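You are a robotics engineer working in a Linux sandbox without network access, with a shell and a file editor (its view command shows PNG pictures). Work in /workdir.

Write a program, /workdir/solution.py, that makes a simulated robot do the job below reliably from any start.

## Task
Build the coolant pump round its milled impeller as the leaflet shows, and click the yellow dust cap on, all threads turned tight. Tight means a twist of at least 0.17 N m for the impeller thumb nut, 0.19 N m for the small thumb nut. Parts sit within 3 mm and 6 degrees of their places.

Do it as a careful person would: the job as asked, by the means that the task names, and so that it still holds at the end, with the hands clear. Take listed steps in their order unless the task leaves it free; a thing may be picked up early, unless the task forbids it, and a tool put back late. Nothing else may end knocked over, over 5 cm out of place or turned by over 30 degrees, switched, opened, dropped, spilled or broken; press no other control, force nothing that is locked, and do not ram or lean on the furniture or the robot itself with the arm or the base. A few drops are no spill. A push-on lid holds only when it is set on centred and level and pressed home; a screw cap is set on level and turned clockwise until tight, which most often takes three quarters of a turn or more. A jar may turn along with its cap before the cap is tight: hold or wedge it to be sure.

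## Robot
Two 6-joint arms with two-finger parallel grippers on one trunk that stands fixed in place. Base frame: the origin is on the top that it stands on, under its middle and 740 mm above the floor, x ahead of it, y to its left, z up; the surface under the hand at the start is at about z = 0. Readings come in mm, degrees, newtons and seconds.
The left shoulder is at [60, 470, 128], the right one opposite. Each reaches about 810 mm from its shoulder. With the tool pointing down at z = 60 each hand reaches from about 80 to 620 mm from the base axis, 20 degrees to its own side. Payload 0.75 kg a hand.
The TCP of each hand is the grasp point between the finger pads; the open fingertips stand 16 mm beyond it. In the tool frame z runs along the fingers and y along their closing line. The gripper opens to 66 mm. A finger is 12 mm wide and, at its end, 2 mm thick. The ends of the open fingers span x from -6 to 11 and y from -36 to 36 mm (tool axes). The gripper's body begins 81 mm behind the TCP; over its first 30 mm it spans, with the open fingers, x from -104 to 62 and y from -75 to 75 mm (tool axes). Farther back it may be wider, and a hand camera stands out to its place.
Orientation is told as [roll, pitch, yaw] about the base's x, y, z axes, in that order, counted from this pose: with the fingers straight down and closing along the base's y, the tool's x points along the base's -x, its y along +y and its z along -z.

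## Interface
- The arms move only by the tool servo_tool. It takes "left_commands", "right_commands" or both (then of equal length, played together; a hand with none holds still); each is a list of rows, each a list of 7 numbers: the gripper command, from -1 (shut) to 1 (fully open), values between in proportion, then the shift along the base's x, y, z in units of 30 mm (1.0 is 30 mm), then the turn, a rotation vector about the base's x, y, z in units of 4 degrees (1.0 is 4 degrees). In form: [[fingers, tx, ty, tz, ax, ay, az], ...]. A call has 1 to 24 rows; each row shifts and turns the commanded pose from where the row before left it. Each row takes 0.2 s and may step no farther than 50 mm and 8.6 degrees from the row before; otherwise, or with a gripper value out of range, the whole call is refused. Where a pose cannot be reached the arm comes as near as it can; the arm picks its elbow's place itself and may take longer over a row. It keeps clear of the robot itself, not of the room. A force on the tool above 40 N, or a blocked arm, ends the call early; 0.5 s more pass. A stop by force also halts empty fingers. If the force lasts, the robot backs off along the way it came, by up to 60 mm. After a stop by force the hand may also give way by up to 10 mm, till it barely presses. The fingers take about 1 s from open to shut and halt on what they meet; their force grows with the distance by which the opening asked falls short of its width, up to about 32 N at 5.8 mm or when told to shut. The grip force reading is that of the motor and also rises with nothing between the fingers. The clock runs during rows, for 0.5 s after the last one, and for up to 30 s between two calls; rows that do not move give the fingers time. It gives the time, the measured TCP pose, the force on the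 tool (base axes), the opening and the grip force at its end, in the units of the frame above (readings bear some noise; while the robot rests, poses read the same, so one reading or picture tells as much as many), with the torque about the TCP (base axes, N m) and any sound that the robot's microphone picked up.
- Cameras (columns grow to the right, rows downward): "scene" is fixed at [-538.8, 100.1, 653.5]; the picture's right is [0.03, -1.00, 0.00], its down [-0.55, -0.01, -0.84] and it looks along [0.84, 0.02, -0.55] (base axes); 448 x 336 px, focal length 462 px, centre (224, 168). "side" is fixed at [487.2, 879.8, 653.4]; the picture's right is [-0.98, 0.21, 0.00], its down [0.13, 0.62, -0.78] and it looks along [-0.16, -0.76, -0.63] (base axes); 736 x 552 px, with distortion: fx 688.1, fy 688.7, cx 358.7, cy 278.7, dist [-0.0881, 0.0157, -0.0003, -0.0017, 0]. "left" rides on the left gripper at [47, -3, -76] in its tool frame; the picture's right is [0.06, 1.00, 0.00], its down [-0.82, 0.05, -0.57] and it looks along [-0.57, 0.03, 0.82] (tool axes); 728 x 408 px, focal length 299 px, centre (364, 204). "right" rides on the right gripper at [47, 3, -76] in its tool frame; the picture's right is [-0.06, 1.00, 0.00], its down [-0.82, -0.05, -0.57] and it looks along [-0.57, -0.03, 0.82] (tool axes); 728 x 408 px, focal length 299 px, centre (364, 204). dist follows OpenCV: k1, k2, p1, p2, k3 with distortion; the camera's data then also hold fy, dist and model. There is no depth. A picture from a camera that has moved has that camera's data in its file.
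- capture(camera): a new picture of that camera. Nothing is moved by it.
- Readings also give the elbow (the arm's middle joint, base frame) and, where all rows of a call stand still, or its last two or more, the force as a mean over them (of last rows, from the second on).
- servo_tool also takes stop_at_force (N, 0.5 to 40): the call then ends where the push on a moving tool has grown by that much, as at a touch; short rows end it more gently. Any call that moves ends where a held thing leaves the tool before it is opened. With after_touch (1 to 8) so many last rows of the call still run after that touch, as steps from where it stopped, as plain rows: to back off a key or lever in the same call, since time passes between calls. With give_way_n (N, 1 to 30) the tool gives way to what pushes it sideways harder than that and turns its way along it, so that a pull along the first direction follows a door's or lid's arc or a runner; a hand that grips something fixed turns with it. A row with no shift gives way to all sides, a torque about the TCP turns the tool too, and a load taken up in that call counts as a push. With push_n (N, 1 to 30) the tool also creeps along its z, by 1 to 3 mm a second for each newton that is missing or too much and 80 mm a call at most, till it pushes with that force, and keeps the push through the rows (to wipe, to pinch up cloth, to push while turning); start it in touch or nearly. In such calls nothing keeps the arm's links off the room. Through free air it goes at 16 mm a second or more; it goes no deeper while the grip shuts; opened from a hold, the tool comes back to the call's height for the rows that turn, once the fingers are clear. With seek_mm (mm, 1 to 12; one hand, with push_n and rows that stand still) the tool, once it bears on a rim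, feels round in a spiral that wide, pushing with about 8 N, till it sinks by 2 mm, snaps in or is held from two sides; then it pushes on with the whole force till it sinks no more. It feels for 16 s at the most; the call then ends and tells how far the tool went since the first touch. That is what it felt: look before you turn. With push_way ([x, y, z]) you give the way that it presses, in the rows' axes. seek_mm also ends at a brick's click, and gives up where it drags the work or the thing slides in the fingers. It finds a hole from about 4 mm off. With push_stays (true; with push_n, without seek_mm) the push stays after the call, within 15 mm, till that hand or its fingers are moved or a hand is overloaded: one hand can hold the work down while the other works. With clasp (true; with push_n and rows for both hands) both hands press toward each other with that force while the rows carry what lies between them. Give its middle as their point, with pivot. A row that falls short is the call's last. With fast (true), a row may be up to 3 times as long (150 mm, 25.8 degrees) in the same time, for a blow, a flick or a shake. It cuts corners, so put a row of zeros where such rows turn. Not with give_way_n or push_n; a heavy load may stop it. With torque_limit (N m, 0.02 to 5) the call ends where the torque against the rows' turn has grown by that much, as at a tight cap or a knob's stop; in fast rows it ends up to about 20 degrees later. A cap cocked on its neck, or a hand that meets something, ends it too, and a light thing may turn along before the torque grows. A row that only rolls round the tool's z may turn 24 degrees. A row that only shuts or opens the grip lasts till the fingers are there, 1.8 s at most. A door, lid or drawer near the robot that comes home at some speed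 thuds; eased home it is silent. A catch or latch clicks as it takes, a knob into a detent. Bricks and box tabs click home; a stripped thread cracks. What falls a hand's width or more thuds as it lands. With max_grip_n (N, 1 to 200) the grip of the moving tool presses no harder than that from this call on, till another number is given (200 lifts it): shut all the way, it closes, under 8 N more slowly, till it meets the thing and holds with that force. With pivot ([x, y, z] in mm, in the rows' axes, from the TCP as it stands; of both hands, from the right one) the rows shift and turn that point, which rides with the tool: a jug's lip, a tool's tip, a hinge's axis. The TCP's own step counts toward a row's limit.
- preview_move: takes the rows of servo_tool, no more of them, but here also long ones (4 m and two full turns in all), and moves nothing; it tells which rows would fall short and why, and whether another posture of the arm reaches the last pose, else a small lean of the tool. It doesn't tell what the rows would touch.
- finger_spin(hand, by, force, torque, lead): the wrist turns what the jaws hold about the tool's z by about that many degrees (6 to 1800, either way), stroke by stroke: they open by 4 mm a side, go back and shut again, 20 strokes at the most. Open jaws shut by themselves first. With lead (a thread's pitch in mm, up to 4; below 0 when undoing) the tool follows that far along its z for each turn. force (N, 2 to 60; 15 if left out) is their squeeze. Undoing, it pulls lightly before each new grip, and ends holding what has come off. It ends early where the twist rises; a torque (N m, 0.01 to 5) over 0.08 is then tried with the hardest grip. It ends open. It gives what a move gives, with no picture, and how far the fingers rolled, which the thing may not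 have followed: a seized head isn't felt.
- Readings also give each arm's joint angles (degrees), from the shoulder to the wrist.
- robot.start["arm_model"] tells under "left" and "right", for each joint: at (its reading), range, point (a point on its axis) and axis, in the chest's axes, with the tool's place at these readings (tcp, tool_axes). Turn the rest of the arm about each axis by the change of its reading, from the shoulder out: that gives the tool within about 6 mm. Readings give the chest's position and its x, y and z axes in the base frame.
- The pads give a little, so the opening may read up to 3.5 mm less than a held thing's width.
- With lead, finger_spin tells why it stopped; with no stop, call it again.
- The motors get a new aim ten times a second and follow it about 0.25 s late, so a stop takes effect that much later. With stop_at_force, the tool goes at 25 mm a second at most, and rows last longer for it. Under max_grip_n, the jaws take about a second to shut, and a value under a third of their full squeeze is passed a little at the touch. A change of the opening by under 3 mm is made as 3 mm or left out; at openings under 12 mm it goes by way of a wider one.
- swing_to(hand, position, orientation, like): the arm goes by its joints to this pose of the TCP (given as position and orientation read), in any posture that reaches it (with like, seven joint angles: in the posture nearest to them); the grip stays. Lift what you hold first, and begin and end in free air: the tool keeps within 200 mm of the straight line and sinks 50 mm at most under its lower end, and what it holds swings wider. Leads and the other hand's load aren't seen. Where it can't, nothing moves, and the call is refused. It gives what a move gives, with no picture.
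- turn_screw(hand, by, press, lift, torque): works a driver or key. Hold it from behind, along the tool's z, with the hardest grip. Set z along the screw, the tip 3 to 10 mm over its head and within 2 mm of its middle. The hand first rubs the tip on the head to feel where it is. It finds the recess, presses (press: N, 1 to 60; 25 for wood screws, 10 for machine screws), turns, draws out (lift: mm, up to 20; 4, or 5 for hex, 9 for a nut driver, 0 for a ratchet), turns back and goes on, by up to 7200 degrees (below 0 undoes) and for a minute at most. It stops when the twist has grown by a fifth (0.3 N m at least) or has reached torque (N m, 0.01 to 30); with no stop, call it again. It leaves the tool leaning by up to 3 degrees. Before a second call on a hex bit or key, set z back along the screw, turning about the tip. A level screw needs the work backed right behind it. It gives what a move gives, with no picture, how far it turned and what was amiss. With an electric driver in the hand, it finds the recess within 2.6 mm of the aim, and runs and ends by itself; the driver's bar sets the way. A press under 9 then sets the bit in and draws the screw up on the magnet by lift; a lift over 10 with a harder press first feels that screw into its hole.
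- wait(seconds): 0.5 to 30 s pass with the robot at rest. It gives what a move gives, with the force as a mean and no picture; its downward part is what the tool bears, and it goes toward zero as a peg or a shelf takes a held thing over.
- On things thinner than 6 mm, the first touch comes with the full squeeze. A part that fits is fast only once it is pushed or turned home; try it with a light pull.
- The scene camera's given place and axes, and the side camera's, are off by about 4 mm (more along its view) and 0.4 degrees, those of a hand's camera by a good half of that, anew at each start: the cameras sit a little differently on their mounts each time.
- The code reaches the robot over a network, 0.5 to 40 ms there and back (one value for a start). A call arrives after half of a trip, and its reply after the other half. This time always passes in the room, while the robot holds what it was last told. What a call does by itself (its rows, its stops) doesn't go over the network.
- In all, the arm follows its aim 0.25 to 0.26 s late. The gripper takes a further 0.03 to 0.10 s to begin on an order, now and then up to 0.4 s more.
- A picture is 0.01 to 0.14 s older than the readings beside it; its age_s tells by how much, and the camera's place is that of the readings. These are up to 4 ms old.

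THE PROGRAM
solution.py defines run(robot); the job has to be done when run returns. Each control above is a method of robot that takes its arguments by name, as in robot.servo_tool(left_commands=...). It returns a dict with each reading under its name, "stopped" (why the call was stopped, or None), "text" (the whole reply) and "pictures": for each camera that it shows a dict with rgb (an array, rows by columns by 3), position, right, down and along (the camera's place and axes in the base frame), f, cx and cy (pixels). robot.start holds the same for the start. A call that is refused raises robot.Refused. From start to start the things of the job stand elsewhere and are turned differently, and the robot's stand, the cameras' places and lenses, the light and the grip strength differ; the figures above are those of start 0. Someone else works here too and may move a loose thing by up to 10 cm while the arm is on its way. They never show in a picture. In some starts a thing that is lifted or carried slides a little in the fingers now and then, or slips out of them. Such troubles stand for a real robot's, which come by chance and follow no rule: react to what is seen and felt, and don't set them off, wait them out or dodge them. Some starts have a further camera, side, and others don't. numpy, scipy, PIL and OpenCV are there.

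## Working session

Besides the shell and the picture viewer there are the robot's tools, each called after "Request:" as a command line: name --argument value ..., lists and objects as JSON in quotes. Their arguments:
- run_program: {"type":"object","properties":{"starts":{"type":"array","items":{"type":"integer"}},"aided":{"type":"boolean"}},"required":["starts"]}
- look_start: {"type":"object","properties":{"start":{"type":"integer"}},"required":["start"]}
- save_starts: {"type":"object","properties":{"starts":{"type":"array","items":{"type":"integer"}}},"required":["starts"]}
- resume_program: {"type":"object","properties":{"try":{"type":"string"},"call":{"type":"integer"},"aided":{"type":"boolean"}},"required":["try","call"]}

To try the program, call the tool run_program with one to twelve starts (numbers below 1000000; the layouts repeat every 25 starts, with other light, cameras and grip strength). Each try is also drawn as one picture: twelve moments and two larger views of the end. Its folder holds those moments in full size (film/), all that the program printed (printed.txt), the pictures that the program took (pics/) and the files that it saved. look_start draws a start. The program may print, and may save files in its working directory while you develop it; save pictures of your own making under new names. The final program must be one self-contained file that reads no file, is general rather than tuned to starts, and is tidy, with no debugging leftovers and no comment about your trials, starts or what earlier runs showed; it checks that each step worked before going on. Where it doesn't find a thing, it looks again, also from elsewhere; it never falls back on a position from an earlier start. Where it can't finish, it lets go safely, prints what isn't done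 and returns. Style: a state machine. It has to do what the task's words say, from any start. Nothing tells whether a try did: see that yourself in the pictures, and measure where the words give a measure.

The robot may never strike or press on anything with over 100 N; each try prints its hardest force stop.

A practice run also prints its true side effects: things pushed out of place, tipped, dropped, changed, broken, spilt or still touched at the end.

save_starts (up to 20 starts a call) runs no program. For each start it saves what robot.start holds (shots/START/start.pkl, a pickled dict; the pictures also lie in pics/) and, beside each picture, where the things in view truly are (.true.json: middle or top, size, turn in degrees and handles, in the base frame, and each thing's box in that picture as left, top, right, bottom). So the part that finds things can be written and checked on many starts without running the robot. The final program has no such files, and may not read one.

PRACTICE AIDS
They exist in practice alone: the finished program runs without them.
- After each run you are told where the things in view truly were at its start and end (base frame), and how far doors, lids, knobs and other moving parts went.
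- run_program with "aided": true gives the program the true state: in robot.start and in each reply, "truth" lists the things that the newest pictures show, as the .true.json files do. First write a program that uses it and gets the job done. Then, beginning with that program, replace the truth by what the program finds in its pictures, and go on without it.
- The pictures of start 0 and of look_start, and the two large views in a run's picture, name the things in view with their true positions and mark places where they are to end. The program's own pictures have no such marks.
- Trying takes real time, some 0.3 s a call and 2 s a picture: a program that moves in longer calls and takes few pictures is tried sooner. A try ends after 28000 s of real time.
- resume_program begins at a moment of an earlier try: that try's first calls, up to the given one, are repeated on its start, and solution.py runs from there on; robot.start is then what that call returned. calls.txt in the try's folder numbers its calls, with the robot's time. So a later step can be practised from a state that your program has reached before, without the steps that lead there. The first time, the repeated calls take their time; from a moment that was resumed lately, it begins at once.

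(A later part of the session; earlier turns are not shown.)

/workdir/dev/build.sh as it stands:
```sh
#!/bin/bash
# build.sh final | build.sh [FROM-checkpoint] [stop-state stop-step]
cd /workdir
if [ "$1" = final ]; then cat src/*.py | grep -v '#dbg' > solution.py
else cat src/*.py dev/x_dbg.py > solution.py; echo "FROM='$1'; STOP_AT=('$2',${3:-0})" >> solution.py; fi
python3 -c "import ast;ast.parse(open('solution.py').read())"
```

View /workdir/tmp/a.png

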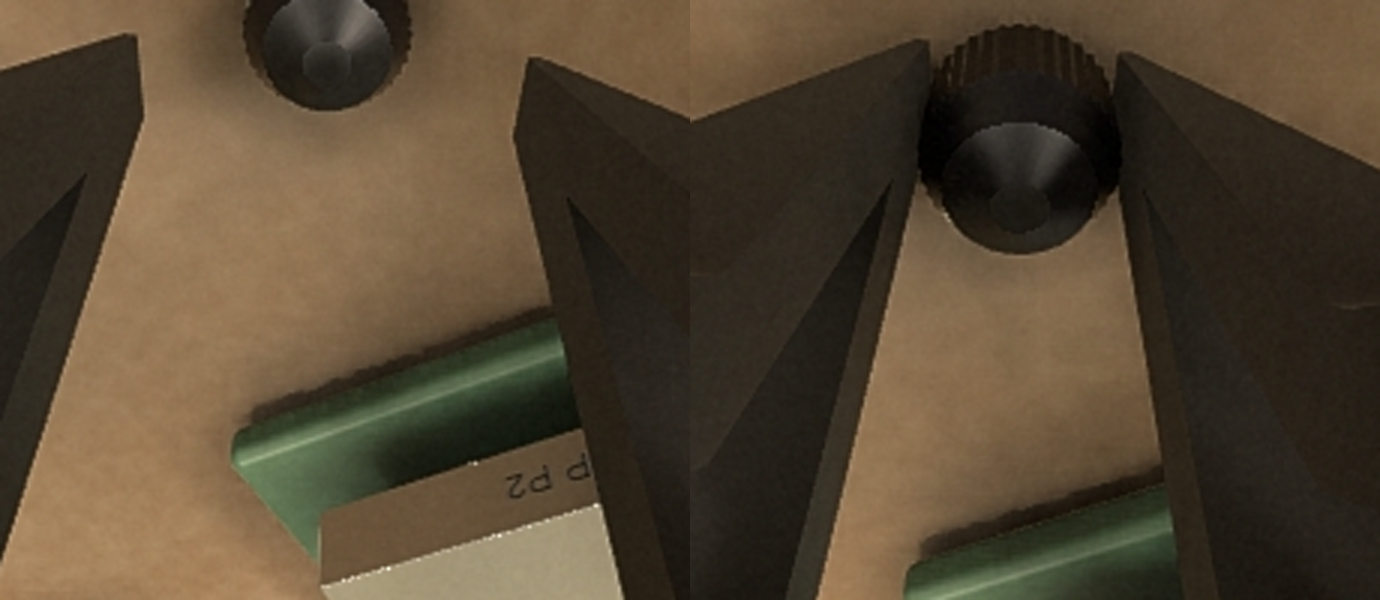

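```bash
cd /workdir && ls tmp/*.png | head -80; cat tmp/p1.out; ls runs | head -30
```

```text
tmp/a.png
tmp/b.png
tmp/g1.png
tmp/o.png
tmp/v.png
tmp/v1.png
 0 l-16:11 l +0: 4 l-16:11 l-30:18 l +0: 2 l +0: 2 l -8:11 l-16: 8 l +0: 3 l +0: 3 l +0: 2 l -8: 3 9s
 1 l +0: 4 l +0: 4 l -8: 4 l-24:10 l +0: 2 l +0: 3 l +0:10 l +0: 2 l +0: 3 l +0: 4 l +0: 2 l-24:14 9s
 2 l +0: 4 l +0: 4 r-16:11 r-16: 7 l +0: 3 l +0: 3 l +0: 9 l -8: 3 l +0: 6 l +0: 4 r +0:24 r-16: 9 9s
 3 l +0: 4 l -8: 5 l-16: 9   ?     l +0: 2 l +0: 3 l +0: 8 r-16:12 r +0:30>l8 l +0: 3 r +0:16 r-16: 7 10s
 4 l -8: 8 l +0: 4 l -8: 4 r-16: 8 l-24:15 l +0: 3 l +0: 8 r+16:11 l +0: 6 r +0:30>l3 l +0: 2 r-16: 7 11s
 5 l +0: 5 l +0: 4 l -8: 2 l -8: 7 l +0: 2 l +0: 3 l +0: 8 r+16:13 r +0:30>l3 l +0: 3 r +8:34>l2 r-16: 8 13s
 6 l +0: 4 l +0: 4 r -8: 4 r -8: 2 l +0: 2 l +0: 3 l +0: 9 r +8: 6 r +0: 1 l +0: 3 l +0: 2 r +8:11 12s
 7 l +0: 4   ?     r-16:11 r-16: 8 l +0: 2 l +0: 3 l -8:12 r+16:11 r +0:31>l6 r +0:30>l3 r +0:10 r-16:10 12s
 8 l +0: 5 l +0: 4 l-24:14 l-30:16 l +0: 2 l +0: 3 l +0:10 l-16: 8 l +0: 3 l +0: 3 l +0: 3 l -8:13 9s
 9 l +0: 4 l +0: 4 l -8: 2 l-16: 5 l +0: 2 l -8:33>l2 l +0:10 r +0:30>l4 l +0: 3 l +0: 3 r +8:33>l2 l +0: 2 13s
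10 l +0: 4 l +0: 5 r-16:11 r-16: 7 l +0: 2 l +0: 3 l-16:27 r-16:11 l +0: 6 r +0:30>l6 l +0: 2 l +0: 2 12s
11 l +0: 4 l +0: 4 l +0: 2 l +0: 2 l-16: 8 l +0: 2 l +0: 8 l-16: 8 l +0: 3 r +0:31>l3 r +0:30>l2 l +0: 2 12s
12 l +0: 4 l +0: 4 l -8: 4 r-16: 8 l +0: 3 r -8:31>l3 l +0: 8 r+16:11 r +0:30>l5 l +0: 3 r +0:10 r-16: 7 12s
13 l +0: 4 l +0: 4 r-16:11 r-16: 7 l +0: 2 l -8:32>l2 l +0:11 r+16:11 r +0:30>l6 r +0:31>l3 l +0: 3 r-16: 7 14s
14 r +0: 7 l +0: 5 r +0: 2 r +0: 2 l -8: 4 r +0: 3 l +0:11 r +0: 3 l +0:30>r2 r +0: 6 r +0: 7 r +8: 9 15s
15 l +0: 4 l +0: 5 r-30:26 r-16: 8 l +0: 2 l +0: 6 l +0: 8 l +0: 2 r -8:31>l1 l +0: 2 r +0:30>l2 l-16: 8 12s
16 l +0: 6 l +0: 4 r-30:26 r-16: 8 l +0: 2 l +0: 3 l +0:10 l-16:12 l +0: 1 l +0: 2 r +0:30>l2 r-24:14 11s
17 l +0: 5 l +0: 4 l-16:10 l-24:12 l +0: 2 l-16:34>l3 l +0:10 l+16: 9 r +0:30>l2 r+16:37>l3 r +0:30>l2 l +0: 2 15s
18 l +0: 4 l +0: 4 l -8:12 l-16:12 l +0: 2 l +0: 3 l +0:10 l -8: 5 l +0: 3 l +0:14 r +0:30>l2 l +0: 3 11s
19 l-16: 9 l +0: 4 r-16:11 r-16: 8 l +0: 2 l -8:34>l3 l +0: 8 l -8: 4 l +0: 6 l +0: 3 r +0:10 r-16: 7 11s
20 l +0: 4 l +0: 4 l -8: 4 l-16:10 l +0: 2 l +0: 7 l +0:11 l +0: 3 l +0: 2 l +0: 3 r +0:30>l2 r-30:25 11s
21 l +0: 4 l +0: 4 r -8: 4 r +8: 7 l +0: 2 l +0: 3 l-16:16 r +8: 6 r +0: 2 l +0: 3 r +0:10 r -8: 3 12s
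22 l +0: 4 l +0: 4 l -8: 3 l-16: 7 l +0: 2 l +0: 3 l +0: 8 r+16:11 l +0: 6 r +0:30>l3 r +0:12 r-16:11 12s
23 l +0: 4 l +0: 4 r-30:26 r-16: 8 l +8: 3 l +0: 3 l +0: 8 l-16: 8 l +0: 1 l +0: 2 r +0:30>l2 r-24:14 11s
24 l +0: 6 l +0: 4 r-30:24 r-16: 8 l +0: 2 l +0: 3 l +0: 8 l-16:12 r +0:30>l1 l +0: 2 l +0: 2 r-24:15 10s
003_start0
004_start0
005_start0
006_start0
006_start14
006_start4
007_start0
007_start14
007_start4
008_start14
009_start14
010_start14
011_start14
012_start14
013_start14
014_start14
014_start4
015_start6
016_start6
017_start6
018_start0
018_start16
018_start2
018_start23
019_start103
019_start104
019_start109
019_start110
019_start116
019_start123
```

```bash
cd /workdir && dev/build.sh && ls runs/003_start0/pics runs/004_start0/pics runs/005_start0/pics | grep png | tr '\n' ' '; ls pics | head
```

```text
000_left.png 000_right.png 000_scene.png 000_side.png 004_left.png 006_left.png 008_left.png 010_left.png 012_left.png 014_left.png 017_left.png 019_left.png 021_left.png 024_left.png 026_left.png 028_left.png 000_left.png 000_right.png 000_scene.png 000_side.png 003_left.png 006_left.png 008_left.png 010_left.png 012_left.png 015_left.png 017_left.png 020_left.png 022_left.png 024_left.png 027_left.png 029_left.png 031_left.png 036_left.png 039_left.png 041_left.png 046_left.png 048_left.png 051_left.png 056_left.png 058_left.png 060_left.png 065_left.png 067_left.png 069_left.png 074_left.png 077_left.png 079_left.png 084_left.png 086_left.png 088_left.png 095_right.png 097_right.png 099_right.png 104_right.png 106_right.png 109_right.png 113_right.png 116_right.png 118_right.png 000_left.png 000_right.png 000_scene.png 000_side.png 
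```

Request:
run_program --starts '[308,315,319,320,321,322,324,305,318,314,303,300]' --aided true

```text
start 308: the program ran to its end; ended at 894 s after 768 calls; force stops 0; side effects: none; picture: runs/026_start308/film.png
truly, at the start (base frame, mm): shaft seal middle [355.0, 224.0, 5.0], turned 111.0 degrees; bronze spacer middle [509.0, 402.0, 5.0], turned 137.0 degrees; milled impeller middle [175.0, 279.0, 16.0], turned -170.0 degrees; dowel pin middle [123.0, -166.0, 24.0], turned -162.0 degrees; dowel pin middle [76.0, -181.0, 24.0], turned -162.0 degrees; pump casing middle [502.0, 153.0, 20.0], turned 9.0 degrees; inlet cover middle [223.0, -95.0, 19.0], turned 121.0 degrees; impeller thumb nut middle [418.0, 295.0, 11.0], turned -97.0 degrees; dust cap middle [0.0, -104.0, 7.0], turned 126.0 degrees; small thumb nut middle [41.0, 101.0, 8.0], turned -83.0 degrees; small thumb nut middle [139.0, 209.0, 8.0], turned 10.0 degrees; small thumb nut middle [345.0, 21.0, 8.0], turned -82.0 degrees; pump pedestal middle [276.0, 120.0, 51.0], turned -135.0 degrees; leaflet middle [589.0, -112.0, 133.0], turned -132.0 degrees; dowel holder middle [99.0, -174.0, 10.0], turned -162.0 degrees
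truly, at the end (base frame, mm): shaft seal middle [276.0, 120.0, 44.0], turned 69.0 degrees; bronze spacer middle [276.0, 120.0, 53.0], turned 77.0 degrees; milled impeller middle [276.0, 120.0, 73.0], turned -136.0 degrees; dowel pin middle [239.0, 157.0, 46.0], turned -135.0 degrees; dowel pin middle [326.0, 133.0, 46.0], turned -121.0 degrees; pump casing middle [275.0, 118.0, 60.0], turned -136.0 degrees; inlet cover middle [265.0, 117.0, 99.0], turned 105.0 degrees; impeller thumb nut middle [276.0, 120.0, 99.0], turned -82.0 degrees; dust cap middle [276.0, 120.0, 115.0], turned -175.0 degrees; small thumb nut middle [289.0, 171.0, 96.0], turned -15.0 degrees; small thumb nut middle [313.0, 83.0, 96.0], turned 64.0 degrees; small thumb nut middle [224.0, 107.0, 96.0], turned -89.0 degrees; dowel holder middle [100.0, -175.0, 10.0], turned -163.0 degrees; pump pedestal middle [276.0, 120.0, 51.0], turned -135.0 degrees
[768] The pump is built.
calls 768 cpu 71

start 315: the program ran to its end; ended at 1115 s after 915 calls; force stops 0; side effects: none; picture: runs/026_start315/film.png
truly, at the start (base frame, mm): shaft seal middle [330.0, 329.0, 5.0], turned 24.0 degrees; bronze spacer middle [35.0, 118.0, 5.0], turned -125.0 degrees; milled impeller middle [205.0, 263.0, 16.0], turned -40.0 degrees; dowel pin middle [264.0, -233.0, 24.0], turned -95.0 degrees; dowel pin middle [260.0, -283.0, 24.0], turned -95.0 degrees; pump casing middle [462.0, 273.0, 20.0], turned -17.0 degrees; inlet cover middle [155.0, -1.0, 19.0], turned -153.0 degrees; impeller thumb nut middle [134.0, 320.0, 11.0], turned -13.0 degrees; dust cap middle [333.0, -61.0, 7.0], turned -78.0 degrees; small thumb nut middle [407.0, -50.0, 8.0], turned 107.0 degrees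; small thumb nut middle [115.0, 131.0, 8.0], turned -177.0 degrees; small thumb nut middle [409.0, -317.0, 8.0], turned -90.0 degrees; pump pedestal middle [310.0, 80.0, 51.0], turned -90.0 degrees; dowel holder middle [262.0, -258.0, 10.0], turned -95.0 degrees; leaflet middle [665.0, 138.0, 133.0], turned -88.0 degrees
truly, at the end (base frame, mm): shaft seal middle [310.0, 80.0, 44.0], turned 9.0 degrees; bronze spacer middle [310.0, 80.0, 53.0], turned 119.0 degrees; milled impeller middle [310.0, 80.0, 73.0], turned -32.0 degrees; dowel pin middle [336.0, 125.0, 46.0], turned -90.0 degrees; dowel pin middle [258.0, 80.0, 46.0], turned -60.0 degrees; pump casing middle [310.0, 78.0, 60.0], turned -90.0 degrees; inlet cover middle [322.0, 80.0, 99.0], turned -90.0 degrees; impeller thumb nut middle [310.0, 80.0, 99.0], turned 5.0 degrees; dust cap middle [310.0, 80.0, 115.0], turned -66.0 degrees; small thumb nut middle [283.0, 126.0, 96.0], turned -168.0 degrees; small thumb nut middle [363.0, 80.0, 96.0], turned -97.0 degrees; small thumb nut middle [283.0, 34.0, 96.0], turned 25.0 degrees; dowel holder middle [262.0, -258.0, 10.0], turned -95.0 degrees; pump pedestal middle [310.0, 80.0, 51.0], turned -90.0 degrees
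[549] Trouble: the hand has strayed from the small thumb nut
[915] The pump is built.
calls 915 cpu 116

start 319: the program ran to its end; ended at 352 s after 316 calls; force stops 0; side effects: none; picture: runs/026_start319/film.png
truly, at the start (base frame, mm): shaft seal middle [301.0, -84.0, 5.0], turned 119.0 degrees; bronze spacer middle [113.0, 102.0, 5.0], turned 10.0 degrees; milled impeller middle [382.0, 285.0, 16.0], turned -46.0 degrees; dowel pin middle [23.0, -163.0, 24.0], turned -114.0 degrees; dowel pin middle [2.0, -208.0, 24.0], turned -114.0 degrees; pump casing middle [459.0, 153.0, 20.0], turned -157.0 degrees; inlet cover middle [154.0, -79.0, 19.0], turned 137.0 degrees; impeller thumb nut middle [590.0, 217.0, 11.0], turned 62.0 degrees; dust cap middle [241.0, -196.0, 7.0], turned -142.0 degrees; small thumb nut middle [141.0, 239.0, 8.0], turned -159.0 degrees; small thumb nut middle [278.0, 197.0, 8.0], turned -112.0 degrees; small thumb nut middle [59.0, -101.0, 8.0], turned -129.0 degrees; pump pedestal middle [276.0, 49.0, 51.0], turned -135.0 degrees; leaflet middle [570.0, -103.0, 133.0], turned -138.0 degrees; dowel holder middle [13.0, -186.0, 10.0], turned -114.0 degrees
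truly, at the end (base frame, mm): shaft seal middle [276.0, 49.0, 45.0], turned 104.0 degrees; bronze spacer middle [276.0, 50.0, 54.0], turned 25.0 degrees; milled impeller middle [382.0, 285.0, 16.0], turned -46.0 degrees; dowel pin middle [326.0, 63.0, 46.0], turned -149.0 degrees; dowel pin middle [252.0, 108.0, 44.0], turned 148.0 degrees; pump casing middle [459.0, 153.0, 20.0], turned -157.0 degrees; inlet cover middle [154.0, -79.0, 19.0], turned 137.0 degrees; impeller thumb nut middle [590.0, 217.0, 11.0], turned 62.0 degrees; dust cap middle [241.0, -196.0, 7.0], turned -142.0 degrees; small thumb nut middle [141.0, 239.0, 8.0], turned -159.0 degrees; small thumb nut middle [278.0, 197.0, 8.0], turned -112.0 degrees; small thumb nut middle [59.0, -101.0, 8.0], turned -129.0 degrees; dowel holder middle [12.0, -184.0, 10.0], turned -114.0 degrees; pump pedestal middle [276.0, 49.0, 51.0], turned -135.0 degrees
[312] Giving up: seating the dowel pin has failed 4 times
[316] Not done: dowel pin, impeller, impeller thumb nut, casing, inlet cover, small thumb nut, small thumb nut, small thumb nut, dust cap
calls 316 cpu 28

start 320: the program ran to its end; ended at 1141 s after 992 calls; force stops 0; side effects: none; picture: runs/026_start320/film.png
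truly, at the start (base frame, mm): shaft seal middle [345.0, 263.0, 5.0], turned -22.0 degrees; bronze spacer middle [426.0, 332.0, 5.0], turned 124.0 degrees; milled impeller middle [505.0, 384.0, 16.0], turned -128.0 degrees; dowel pin middle [55.0, -98.0, 24.0], turned -114.0 degrees; dowel pin middle [35.0, -144.0, 24.0], turned -114.0 degrees; pump casing middle [522.0, 191.0, 20.0], turned 68.0 degrees; inlet cover middle [195.0, -28.0, 19.0], turned -53.0 degrees; impeller thumb nut middle [364.0, 8.0, 11.0], turned 16.0 degrees; dust cap middle [112.0, -242.0, 7.0], turned 147.0 degrees; small thumb nut middle [279.0, 273.0, 8.0], turned -18.0 degrees; small thumb nut middle [124.0, 179.0, 8.0], turned -115.0 degrees; small thumb nut middle [155.0, -182.0, 8.0], turned -22.0 degrees; pump pedestal middle [276.0, 120.0, 51.0], turned -135.0 degrees; leaflet middle [434.0, -174.0, 133.0], turned -146.0 degrees
truly, at the end (base frame, mm): pump casing middle [274.0, 118.0, 60.0], turned -135.0 degrees; inlet cover middle [279.0, 132.0, 99.0], turned -15.0 degrees; impeller thumb nut middle [276.0, 120.0, 99.0], turned 65.0 degrees; dust cap middle [112.0, -242.0, 7.0], turned 147.0 degrees; small thumb nut middle [281.0, 272.0, 11.0], turned -21.0 degrees; small thumb nut middle [313.0, 83.0, 96.0], turned -100.0 degrees; small thumb nut middle [289.0, 171.0, 96.0], turned 107.0 degrees; dowel holder middle [45.0, -120.0, 10.0], turned -112.0 degrees; pump pedestal middle [276.0, 120.0, 51.0], turned -135.0 degrees
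[106] Trouble: the bronze spacer has slipped out of the fingers
[730] Trouble: the small thumb nut has slipped out of the fingers
[988] Giving up: finding the small thumb nut has failed 6 times
[992] Not done: small thumb nut, dust cap
calls 992 cpu 130

start 321: the program ran to its end; ended at 1048 s after 877 calls; force stops 0; side effects: none; picture: runs/026_start321/film.png
truly, at the start (base frame, mm): shaft seal middle [124.0, 95.0, 5.0], turned 131.0 degrees; bronze spacer middle [337.0, 386.0, 5.0], turned -168.0 degrees; milled impeller middle [389.0, 191.0, 16.0], turned 135.0 degrees; dowel pin middle [83.0, -280.0, 24.0], turned -139.0 degrees; dowel pin middle [46.0, -313.0, 24.0], turned -139.0 degrees; pump casing middle [477.0, 35.0, 20.0], turned -136.0 degrees; inlet cover middle [181.0, -189.0, 19.0], turned -46.0 degrees; impeller thumb nut middle [463.0, 233.0, 11.0], turned 74.0 degrees; dust cap middle [-144.0, -142.0, 7.0], turned -178.0 degrees; small thumb nut middle [103.0, -27.0, 8.0], turned -52.0 degrees; small thumb nut middle [285.0, 161.0, 8.0], turned -107.0 degrees; small thumb nut middle [-49.0, -347.0, 8.0], turned 123.0 degrees; leaflet middle [559.0, -197.0, 133.0], turned -138.0 degrees; dowel holder middle [65.0, -297.0, 10.0], turned -139.0 degrees
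truly, at the end (base frame, mm): milled impeller middle [241.0, 14.0, 73.0], turned 103.0 degrees; dowel pin middle [204.0, 51.0, 46.0], turned 77.0 degrees; pump casing middle [240.0, 12.0, 60.0], turned -135.0 degrees; inlet cover middle [229.0, 10.0, 99.0], turned 105.0 degrees; impeller thumb nut middle [240.0, 14.0, 99.0], turned 77.0 degrees; dust cap middle [241.0, 14.0, 115.0], turned 137.0 degrees; small thumb nut middle [278.0, -23.0, 96.0], turned -55.0 degrees; small thumb nut middle [189.0, 1.0, 96.0], turned -65.0 degrees; small thumb nut middle [254.0, 65.0, 96.0], turned 166.0 degrees; dowel holder middle [64.0, -298.0, 10.0], turned -139.0 degrees; pump pedestal middle [240.0, 14.0, 51.0], turned -135.0 degrees; leaflet middle [559.0, -197.0, 133.0], turned -138.0 degrees
[456] Trouble: the inlet cover has slipped out of the fingers
[877] The pump is built.
calls 877 cpu 94

start 322: the program ran to its end; ended at 976 s after 843 calls; force stops 0; side effects: none; picture: runs/026_start322/film.png
truly, at the start (base frame, mm): shaft seal middle [527.0, 224.0, 5.0], turned 67.0 degrees; bronze spacer middle [457.0, 290.0, 5.0], turned 132.0 degrees; milled impeller middle [241.0, 311.0, 16.0], turned 175.0 degrees; dowel pin middle [92.0, -88.0, 24.0], turned -153.0 degrees; dowel pin middle [48.0, -111.0, 24.0], turned -153.0 degrees; pump casing middle [392.0, 189.0, 20.0], turned -106.0 degrees; inlet cover middle [227.0, -233.0, 19.0], turned -110.0 degrees; impeller thumb nut middle [372.0, 392.0, 11.0], turned -38.0 degrees; dust cap middle [68.0, -281.0, 7.0], turned -172.0 degrees; small thumb nut middle [233.0, 165.0, 8.0], turned -51.0 degrees; small thumb nut middle [290.0, -95.0, 8.0], turned -124.0 degrees; small thumb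 nut middle [-96.0, -89.0, 8.0], turned -93.0 degrees; pump pedestal middle [276.0, 50.0, 51.0], turned -135.0 degrees; dowel holder middle [70.0, -99.0, 10.0], turned -153.0 degrees; leaflet middle [563.0, -190.0, 133.0], turned -136.0 degrees
truly, at the end (base frame, mm): shaft seal middle [276.0, 50.0, 45.0], turned 23.0 degrees; bronze spacer middle [276.0, 50.0, 53.0], turned 87.0 degrees; milled impeller middle [276.0, 49.0, 73.0], turned 163.0 degrees; dowel pin middle [239.0, 86.0, 46.0], turned -135.0 degrees; dowel pin middle [326.0, 63.0, 46.0], turned -136.0 degrees; pump casing middle [276.0, 48.0, 60.0], turned -135.0 degrees; inlet cover middle [264.0, 46.0, 99.0], turned 105.0 degrees; impeller thumb nut middle [276.0, 50.0, 99.0], turned -48.0 degrees; dust cap middle [276.0, 50.0, 115.0], turned -81.0 degrees; small thumb nut middle [289.0, 101.0, 96.0], turned -66.0 degrees; small thumb nut middle [225.0, 36.0, 96.0], turned -6.0 degrees; small thumb nut middle [313.0, 12.0, 96.0], turned -22.0 degrees; dowel holder middle [72.0, -100.0, 10.0], turned -154.0 degrees; pump pedestal middle [276.0, 50.0, 51.0], turned -135.0 degrees; leaflet middle [563.0, -190.0, 133.0], turned -136.0 degrees
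[843] The pump is built.
calls 843 cpu 89

start 324: the program ran to its end; ended at 990 s after 854 calls; force stops 0; side effects: none; picture: runs/026_start324/film.png
truly, at the start (base frame, mm): shaft seal middle [200.0, 88.0, 5.0], turned -42.0 degrees; bronze spacer middle [204.0, 163.0, 5.0], turned -37.0 degrees; milled impeller middle [331.0, 361.0, 16.0], turned 168.0 degrees; dowel pin middle [317.0, -244.0, 24.0], turned -77.0 degrees; dowel pin middle [328.0, -293.0, 24.0], turned -77.0 degrees; pump casing middle [526.0, 267.0, 20.0], turned -12.0 degrees; inlet cover middle [293.0, -100.0, 19.0], turned -11.0 degrees; impeller thumb nut middle [293.0, 201.0, 11.0], turned 134.0 degrees; dust cap middle [515.0, -312.0, 7.0], turned -63.0 degrees; small thumb nut middle [486.0, -149.0, 8.0], turned 36.0 degrees; small thumb nut middle [448.0, 157.0, 8.0], turned 90.0 degrees; small thumb nut middle [172.0, 236.0, 8.0], turned -20.0 degrees; pump pedestal middle [310.0, 80.0, 51.0], turned -90.0 degrees; dowel holder middle [322.0, -269.0, 10.0], turned -77.0 degrees; leaflet middle [678.0, -47.0, 133.0], turned -88.0 degrees
truly, at the end (base frame, mm): shaft seal middle [310.0, 80.0, 44.0], turned 62.0 degrees; bronze spacer middle [310.0, 80.0, 53.0], turned -40.0 degrees; milled impeller middle [310.0, 80.0, 73.0], turned 148.0 degrees; dowel pin middle [336.0, 125.0, 46.0], turned -62.0 degrees; dowel pin middle [258.0, 80.0, 46.0], turned -43.0 degrees; pump casing middle [310.0, 79.0, 60.0], turned -90.0 degrees; inlet cover middle [304.0, 91.0, 99.0], turned 31.0 degrees; impeller thumb nut middle [310.0, 80.0, 99.0], turned -177.0 degrees; dust cap middle [310.0, 80.0, 115.0], turned -17.0 degrees; small thumb nut middle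 [283.0, 34.0, 96.0], turned 137.0 degrees; small thumb nut middle [283.0, 126.0, 96.0], turned 115.0 degrees; small thumb nut middle [363.0, 80.0, 96.0], turned 25.0 degrees; dowel holder middle [322.0, -269.0, 10.0], turned -76.0 degrees; pump pedestal middle [310.0, 80.0, 51.0], turned -90.0 degrees
[854] The pump is built.
calls 854 cpu 87

start 305: the program ran to its end; ended at 981 s after 866 calls; force stops 0; side effects: none; picture: runs/026_start305/film.png
truly, at the start (base frame, mm): shaft seal middle [155.0, 83.0, 5.0], turned -108.0 degrees; bronze spacer middle [302.0, 204.0, 5.0], turned -140.0 degrees; milled impeller middle [566.0, 344.0, 16.0], turned 26.0 degrees; dowel pin middle [72.0, -86.0, 24.0], turned -150.0 degrees; dowel pin middle [29.0, -111.0, 24.0], turned -150.0 degrees; pump casing middle [447.0, 125.0, 20.0], turned -148.0 degrees; inlet cover middle [218.0, -160.0, 19.0], turned 33.0 degrees; impeller thumb nut middle [512.0, 246.0, 11.0], turned -142.0 degrees; dust cap middle [-101.0, -232.0, 7.0], turned -60.0 degrees; small thumb nut middle [130.0, -231.0, 8.0], turned -75.0 degrees; small thumb nut middle [150.0, 147.0, 8.0], turned -58.0 degrees; small thumb nut middle [155.0, -367.0, 8.0], turned 24.0 degrees; leaflet middle [587.0, -129.0, 133.0], turned -141.0 degrees
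truly, at the end (base frame, mm): shaft seal middle [276.0, 49.0, 44.0], turned -108.0 degrees; bronze spacer middle [275.0, 50.0, 53.0], turned -158.0 degrees; milled impeller middle [276.0, 50.0, 73.0], turned -17.0 degrees; dowel pin middle [326.0, 63.0, 46.0], turned -121.0 degrees; dowel pin middle [239.0, 87.0, 46.0], turned -121.0 degrees; pump casing middle [274.0, 48.0, 60.0], turned -135.0 degrees; inlet cover middle [285.0, 41.0, 99.0], turned -135.0 degrees; impeller thumb nut middle [276.0, 50.0, 99.0], turned -121.0 degrees; dust cap middle [276.0, 49.0, 115.0], turned -104.0 degrees; small thumb nut middle [313.0, 12.0, 96.0], turned -61.0 degrees; small thumb nut middle [289.0, 101.0, 96.0], turned 3.0 degrees; small thumb nut middle [225.0, 36.0, 96.0], turned -169.0 degrees; dowel holder middle [50.0, -98.0, 10.0], turned -150.0 degrees; pump pedestal middle [276.0, 50.0, 51.0], turned -135.0 degrees
[866] The pump is built.
calls 866 cpu 81

start 318: the program ran to its end; ended at 913 s after 804 calls; force stops 0; side effects: none; picture: runs/026_start318/film.png
truly, at the start (base frame, mm): shaft seal middle [363.0, 42.0, 5.0], turned 71.0 degrees; bronze spacer middle [226.0, 304.0, 5.0], turned -177.0 degrees; milled impeller middle [487.0, 365.0, 16.0], turned -42.0 degrees; dowel pin middle [26.0, -88.0, 24.0], turned -128.0 degrees; dowel pin middle [-5.0, -127.0, 24.0], turned -128.0 degrees; pump casing middle [401.0, 501.0, 20.0], turned 69.0 degrees; inlet cover middle [212.0, -52.0, 19.0], turned 61.0 degrees; impeller thumb nut middle [409.0, 218.0, 11.0], turned 31.0 degrees; dust cap middle [152.0, 56.0, 7.0], turned -122.0 degrees; small thumb nut middle [246.0, 240.0, 8.0], turned -71.0 degrees; small thumb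 nut middle [-104.0, 57.0, 8.0], turned -118.0 degrees; small thumb nut middle [16.0, -183.0, 8.0], turned 167.0 degrees; leaflet middle [475.0, -148.0, 133.0], turned -139.0 degrees; pump pedestal middle [276.0, 120.0, 51.0], turned -135.0 degrees; dowel holder middle [10.0, -107.0, 10.0], turned -128.0 degrees
truly, at the end (base frame, mm): shaft seal middle [276.0, 120.0, 44.0], turned 85.0 degrees; bronze spacer middle [276.0, 120.0, 53.0], turned 165.0 degrees; milled impeller middle [276.0, 120.0, 73.0], turned -77.0 degrees; dowel pin middle [239.0, 157.0, 46.0], turned -75.0 degrees; pump casing middle [275.0, 119.0, 60.0], turned -135.0 degrees; inlet cover middle [279.0, 133.0, 99.0], turned -15.0 degrees; impeller thumb nut middle [276.0, 120.0, 99.0], turned 64.0 degrees; dust cap middle [276.0, 121.0, 115.0], turned -93.0 degrees; small thumb nut middle [289.0, 172.0, 96.0], turned -74.0 degrees; small thumb nut middle [225.0, 107.0, 96.0], turned 45.0 degrees; small thumb nut middle [313.0, 83.0, 96.0], turned -178.0 degrees; pump pedestal middle [276.0, 120.0, 51.0], turned -135.0 degrees; leaflet middle [475.0, -148.0, 133.0], turned -139.0 degrees; dowel holder middle [11.0, -108.0, 10.0], turned -128.0 degrees
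[804] The pump is built.
calls 804 cpu 65

start 314: the program ran to its end; ended at 945 s after 798 calls; force stops 0; side effects: none; picture: runs/026_start314/film.png
truly, at the start (base frame, mm): shaft seal middle [84.0, 21.0, 5.0], turned 111.0 degrees; bronze spacer middle [107.0, 183.0, 5.0], turned 159.0 degrees; milled impeller middle [330.0, 192.0, 16.0], turned 78.0 degrees; dowel pin middle [7.0, -196.0, 24.0], turned -100.0 degrees; dowel pin middle [-2.0, -245.0, 24.0], turned -100.0 degrees; pump casing middle [436.0, 81.0, 20.0], turned -7.0 degrees; inlet cover middle [181.0, -279.0, 19.0], turned 166.0 degrees; impeller thumb nut middle [332.0, -151.0, 11.0], turned -36.0 degrees; dust cap middle [59.0, -332.0, 7.0], turned 148.0 degrees; small thumb nut middle [236.0, 247.0, 8.0], turned 94.0 degrees; small thumb nut middle [-89.0, -153.0, 8.0], turned -49.0 degrees; small thumb nut middle [-106.0, -360.0, 8.0], turned 151.0 degrees; pump pedestal middle [205.0, -21.0, 51.0], turned -135.0 degrees; leaflet middle [573.0, -198.0, 133.0], turned -135.0 degrees; dowel holder middle [2.0, -220.0, 10.0], turned -100.0 degrees
truly, at the end (base frame, mm): bronze spacer middle [205.0, -21.0, 53.0], turned 157.0 degrees; milled impeller middle [205.0, -21.0, 73.0], turned 104.0 degrees; dowel pin middle [255.0, -7.0, 46.0], turned -135.0 degrees; dowel pin middle [168.0, 16.0, 46.0], turned -134.0 degrees; pump casing middle [204.0, -23.0, 60.0], turned -135.0 degrees; inlet cover middle [194.0, -25.0, 99.0], turned 105.0 degrees; impeller thumb nut middle [205.0, -21.0, 99.0], turned 45.0 degrees; dust cap middle [206.0, -21.0, 115.0], turned 126.0 degrees; small thumb nut middle [219.0, 30.0, 96.0], turned 107.0 degrees; small thumb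 nut middle [243.0, -59.0, 96.0], turned -55.0 degrees; small thumb nut middle [154.0, -35.0, 96.0], turned 65.0 degrees; dowel holder middle [3.0, -219.0, 10.0], turned -100.0 degrees; pump pedestal middle [205.0, -21.0, 51.0], turned -135.0 degrees; leaflet middle [573.0, -198.0, 133.0], turned -135.0 degrees
[798] The pump is built.
calls 798 cpu 89

start 303: the program ran to its end; ended at 966 s after 809 calls; force stops 0; side effects: none; picture: runs/026_start303/film.png
truly, at the start (base frame, mm): shaft seal middle [318.0, 396.0, 5.0], turned -146.0 degrees; bronze spacer middle [399.0, 24.0, 5.0], turned 161.0 degrees; milled impeller middle [530.0, 250.0, 16.0], turned 62.0 degrees; dowel pin middle [158.0, -93.0, 24.0], turned -121.0 degrees; dowel pin middle [133.0, -136.0, 24.0], turned -121.0 degrees; pump casing middle [424.0, 174.0, 20.0], turned -139.0 degrees; inlet cover middle [221.0, -250.0, 19.0], turned 48.0 degrees; impeller thumb nut middle [387.0, 313.0, 11.0], turned 127.0 degrees; dust cap middle [-44.0, -158.0, 7.0], turned 61.0 degrees; small thumb nut middle [23.0, -218.0, 8.0], turned -119.0 degrees; small thumb nut middle [157.0, 93.0, 8.0], turned 14.0 degrees; small thumb nut middle [166.0, -343.0, 8.0], turned -122.0 degrees; pump pedestal middle [276.0, 50.0, 51.0], turned -135.0 degrees; leaflet middle [556.0, -76.0, 133.0], turned -145.0 degrees; dowel holder middle [145.0, -115.0, 10.0], turned -121.0 degrees
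truly, at the end (base frame, mm): shaft seal middle [276.0, 50.0, 44.0], turned 166.0 degrees; bronze spacer middle [276.0, 50.0, 53.0], turned 130.0 degrees; milled impeller middle [275.0, 51.0, 73.0], turned 43.0 degrees; dowel pin middle [326.0, 64.0, 46.0], turned -105.0 degrees; dowel pin middle [239.0, 88.0, 46.0], turned -119.0 degrees; pump casing middle [275.0, 49.0, 60.0], turned -136.0 degrees; inlet cover middle [264.0, 48.0, 99.0], turned 104.0 degrees; impeller thumb nut middle [276.0, 51.0, 99.0], turned 126.0 degrees; dust cap middle [276.0, 51.0, 115.0], turned 32.0 degrees; small thumb nut middle [290.0, 102.0, 96.0], turned -77.0 degrees; small thumb nut middle [313.0, 13.0, 96.0], turned 147.0 degrees; small thumb nut middle [224.0, 37.0, 96.0], turned -19.0 degrees; dowel holder middle [146.0, -115.0, 10.0], turned -121.0 degrees; pump pedestal middle [276.0, 51.0, 51.0], turned -136.0 degrees
[809] The pump is built.
calls 809 cpu 86

start 300: the program ran to its end; ended at 912 s after 794 calls; force stops 0; side effects: none; picture: runs/026_start300/film.png
truly, at the start (base frame, mm): shaft seal middle [609.0, 191.0, 5.0], turned 0.0 degrees; bronze spacer middle [145.0, 35.0, 5.0], turned -26.0 degrees; milled impeller middle [306.0, 442.0, 16.0], turned -29.0 degrees; dowel pin middle [172.0, -135.0, 24.0], turned -101.0 degrees; dowel pin middle [162.0, -184.0, 24.0], turned -101.0 degrees; pump casing middle [511.0, 108.0, 20.0], turned -141.0 degrees; inlet cover middle [289.0, -71.0, 19.0], turned -121.0 degrees; impeller thumb nut middle [406.0, 254.0, 11.0], turned -30.0 degrees; dust cap middle [64.0, -91.0, 7.0], turned 64.0 degrees; small thumb nut middle [72.0, 71.0, 8.0], turned 156.0 degrees; small thumb nut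 middle [149.0, 179.0, 8.0], turned -86.0 degrees; small thumb nut middle [51.0, 225.0, 8.0], turned 68.0 degrees; pump pedestal middle [276.0, 120.0, 51.0], turned -135.0 degrees; leaflet middle [548.0, -121.0, 133.0], turned -135.0 degrees; dowel holder middle [167.0, -160.0, 10.0], turned -101.0 degrees
truly, at the end (base frame, mm): shaft seal middle [276.0, 120.0, 44.0], turned -45.0 degrees; bronze spacer middle [276.0, 120.0, 53.0], turned -13.0 degrees; milled impeller middle [276.0, 120.0, 73.0], turned -76.0 degrees; dowel pin middle [326.0, 134.0, 46.0], turned -76.0 degrees; dowel pin middle [239.0, 157.0, 46.0], turned -75.0 degrees; pump casing middle [275.0, 118.0, 60.0], turned -134.0 degrees; inlet cover middle [285.0, 111.0, 99.0], turned -135.0 degrees; impeller thumb nut middle [276.0, 120.0, 99.0], turned -13.0 degrees; dust cap middle [276.0, 120.0, 115.0], turned 94.0 degrees; small thumb nut middle [289.0, 172.0, 96.0], turned -56.0 degrees; small thumb nut middle [313.0, 83.0, 96.0], turned -70.0 degrees; small thumb nut middle [225.0, 107.0, 96.0], turned 144.0 degrees; dowel holder middle [167.0, -158.0, 10.0], turned -102.0 degrees; pump pedestal middle [276.0, 120.0, 51.0], turned -135.0 degrees; leaflet middle [548.0, -121.0, 133.0], turned -135.0 degrees
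[794] The pump is built.
calls 794 cpu 87
```

```bash
cd /workdir; W=240 dev/lg 026_start319 2 | sed -n '/next_step dowel pin/,$p' | grep -vE "sees|overview" | awk 'NR>45' | head -120
```

```text
[186]  plan right lean -16 direct True cost 3 [ 99.8 -13.3 143.9   3.3  35.5 -19.7] [   6.7 -206.2    3.6]
[187] == pick dowel pin t=0
[191]   spot share 0.83 [-0.3 -0.1 -0.  -0.3  0.3 -0. ]
[195]   at grasp [ 0.6  0.5 -0.1  0.2  0.   0. ]
[197]   load share 0.88 [-1.7 -2.1  1.3 -2.2  1.1 -1.2] w 6.50
[200]   load share 0.94 [ 3.   2.9 -1.3  2.7 -2.5 -0.3] w 6.50
[200] == align dowel pin t=0
[203]   load share 0.85 [-0.1 -0.   0.1  0.   0.1  0. ] w 6.50
[203]   pedestal True share 0.77 n 131 [-0.  -0.2  0.2  0.  -0.  -0. ]
[206]   off 14 [-0.7  0.6  1.5] [-0.3  0.1  0.1]
[208]   pedestal True share 0.65 n 101 [ 0.   0.2  0.4  0.2 -0.1  0.1]
[208]   off 9 [1.5 0.6 6.8] [ 0.3 -0.1  0.1]
[210]   load share 0.72 [-0.1 -0.1 -0.  -0.2 -0.   0. ] w 6.50
[210]   pedestal True share 0.60 n 80 [ 0.7  0.2  0.1  0.3 -0.4  0. ]
[210]   off 5 [-1.7  0.2 -2.7] [-0.1 -0.1  0.2]
[212]   pedestal True share 0.63 n 84 [0.1 0.1 0.1 0.2 0.  0. ]
[212]   off 2 [-1.2 -0.1  1.4] [-0.1 -0.1  0.2]
[212] == insert dowel pin t=0
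[213]   lower 3 [-0.5 -0.2 18.4] [-2.8, -6.5, -2.7]
[214]   lower 3 [ 1.2 -0.2 19.2] [-1.5, -4.8, -0.4]
[215]   lower 3 [ 2.1 -0.3 17.1] [2.9, 10.6, 3.4]
[216]   sought [3.  6.1 1.5] [0.8, 5.1, 15.8] time: 233.7
left_position: [205.2, 327.1, 252.7]
left_orientation: [1.2, 1.2, -50.3]
left_ft_force: [0.8, -0.1, 0.1]
left_mean force: [0.55, -0.64, -0.02]
left_wrist_torque: [-0.01, -0.01, 0.02]
left_width: 65.8
left_grasp_force: 0.1
left_joint angles: [45.8, -28.5, 0.0, 112.3, -1.3, 97.3, -4.7]
left_elbow: [-3.0, 535.0, 420.1]
right_position: [242.8, 86.9, 67.9]
right_orientation: [-2.4, -17.3, 6
[216] == release dowel pin t=234
[220] == check dowel pin t=238
[221]   pedestal True share 0.77 n 103 [-0.3  0.3  0.2 -0.  -0.   0. ]
[221]  CHECK dowel pin share 0.63 n 28 [-0.   0.4  8.6 -1.  -0.7  0. ] seat 0.35 others 0.63
[221]    truth dowel pin [ -5.7 -55.2  60. ] [40.0, 80.0] tilt 0 ped [276.0, 49.0] -135.00
[221] == retake dowel pin t=0
[224]   pedestal True share 0.75 n 130 [ 0.2 -0.4  0.  -0.1  0.  -0. ]
[232]   load share 0.22 [ 0.1 -0.1 -0.   0.1  0.   0. ] w 6.60
[232] == insert dowel pin t=0
[233]   lower 5.63 [2.1 0.3 8.7] [-2.0, -7.6, 5.1]
[234]   lower 5.75 [4.3 0.  8.1] [3.8, 11.0, 14.0]
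[235]   sought [3.6 8.9 2.6] [2.8, 11.3, 15.0] time: 267.6
left_position: [204.9, 327.4, 252.9]
left_orientation: [1.2, 1.1, -50.3]
left_ft_force: [-0.8, -0.1, 0.4]
left_mean force: [0.21, -0.33, 0.04]
left_wrist_torque: [0.0, 0.03, 0.06]
left_width: 65.8
left_grasp_force: 0.2
left_joint angles: [45.8, -28.6, 0.0, 112.3, -1.3, 97.3, -4.7]
left_elbow: [-3.9, 534.9, 419.9]
right_position: [243.2, 92.2, 70.1]
right_orientation: [-4.9, -17.3, 64.3
[235] == release dowel pin t=268
[239] == check dowel pin t=272
[240]   pedestal True share 0.80 n 102 [ 0.1 -0.1 -0.2 -0.  -0.1 -0.1]
[240]  CHECK dowel pin share 0.42 n 24 [-0.1 -0.2  0.  -0.5 -0.8 -0. ] seat 0.42 others 0.41
[243]   pedestal True share 0.82 n 204 [ 0.2 -1.  -0.4 -0.2  0.1  0.2]
[243]  CHECK dowel pin share 0.33 n 23 [ 0.2 -0.   0.2  0.1  0.6 -0. ] seat 0.33 others 0.32
[246]   pedestal True share 0.77 n 179 [-0.9  0.1 -0.1 -0.1  0.3 -0.1]
[246]  CHECK dowel pin share 0.17 n 24 [-0.1  0.   0.1 -0.  -0.1 -0. ] seat 0.17 others 0.23
[250]   pedestal True share 0.77 n 176 [ 0.8 -0.3  0.   0.  -0.2  0.1]
[250]  CHECK dowel pin share 0.75 n 15 [-0.9 -0.3 13.9  0.8  0.3 -0. ] seat 0.61 others 0.75
[250]    truth dowel pin [-24.7 -58.7  44. ] [39.0, 49.0] tilt 90 ped [276.0, 49.0] -135.00
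[250] == retake dowel pin t=0
[253]   pedestal True share 0.74 n 137 [-0.3  0.8 -0.1  0.1  0.1 -0.1]
[260]   wrong width 0.00
[260] == release dowel pin t=294
[263] == check dowel pin t=297
[264]   pedestal True share 0.74 n 136 [ 0.3  0.1 -0.1 -0.  -0.   0. ]
[264]  CHECK dowel pin share 0.43 n 24 [-0.4 -0.3 -0.2  0.5 -0.4  0. ] seat 0.43 others 0.41
[267]   pedestal True share 0.83 n 205 [-0.5 -0.6 -0.  -0.2  0.1 -0. ]
[267]  CHECK dowel pin share 0.32 n 23 [ 0.3 -0.   0.3  0.1  0.6 -0. ] seat 0.32 others 0.30
[270]   pedestal True share 0.77 n 178 [-0.6 -0.   0.2 -0.1  0.2  0. ]
[270]  CHECK dowel pin share 0.21 n 24 [ 0.3  0.1  0.1 -0.1  0.4 -0. ] seat 0.21 others 0.25
[274]   pedestal True share 0.78 n 175 [ 0.8 -0.4 -0.2  0.  -0.2  0. ]
[274]  CHECK dowel pin share 0.80 n 13 [-1.  -0.5 13.7  0.4  0.1 -0. ] seat 0.72 others 0.80
[274]    truth dowel pin [-24.7 -58.7  44. ] [39.0, 49.0] tilt 90 ped [276.0, 49.0] -135.00
[274] == retake dowel pin t=0
[277]   pedestal True share 0.74 n 133 [ 0.1  0.7  0.1  0.  -0.  -0.1]
[284]   wrong width 0.00
[284] == release dowel pin t=320
[287] == check dowel pin t=323
[288]   pedestal True share 0.77 n 115 [-0.1  0.1 -0.2 -0.1 -0.1 -0. ]
[288]  CHECK dowel pin share 0.46 n 35 [-0.8 -0.9 14.1 -0.6  0.6  0. ] seat 0.37 others 0.46
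[288]    truth dowel pin [-24.7 -58.7  44. ] [39.0, 49.0] tilt 90 ped [276.0, 49.0] -135.00
[288] == retake dowel pin t=0
[291]   pedestal True share 0.77 n 130 [ 0.3  0.2  0.2  0.  -0.  -0.1]
[298]   wrong width 0.00
[298] == release dowel pin t=333
[301] == check dowel pin t=337
[302]   pedestal True share 0.75 n 134 [-0.1  0.2  0.4  0.  -0.   0.1]
[302]  CHECK dowel pin share 0.43 n 24 [-0.2 -0.1 -0.   0.4  0.   0. ] seat 0.43 others 0.44
[305]   pedestal True share 0.81 n 207 [-0.3 -0.5 -0.2 -0.   0.1 -0.1]
[305]  CHECK dowel pin share 0.38 n 23 [ 0.1  0.1  0.3 -0.   0.6  0. ] seat 0.38 others 0.33
[308]   pedestal True share 0.75 n 176 [-0.6 -0.2  0.3 -0.1  0.1 -0. ]
[308]  CHECK dowel pin share 0.20 n 24 [ 0.4  0.2  0.3 -0.3  0.5  0. ] seat 0.20 others 0.23
[312]   pedestal True share 0.76 n 172 [ 0.7 -0.1 -0.1 -0.1 -0.1  0.1]
[312]  CHECK dowel pin share 0.76 n 11 [-1.  -0.4 13.8  0.5  0.1 -0. ] seat 0.00 others 0.76
[312]    truth dowel pin [-24.7 -58.7  44. ] [39.0, 49.0] tilt 90 ped [276.0, 49.0] -135.00
[312] == retake dowel pin t=0
[312] Giving up: seating the dowel pin has failed 4 times
[316] Not done: dowel pin, impeller, impeller thumb nut, casing, inlet cover, small thumb nut, small thumb nut, small thumb nut, dust cap
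```

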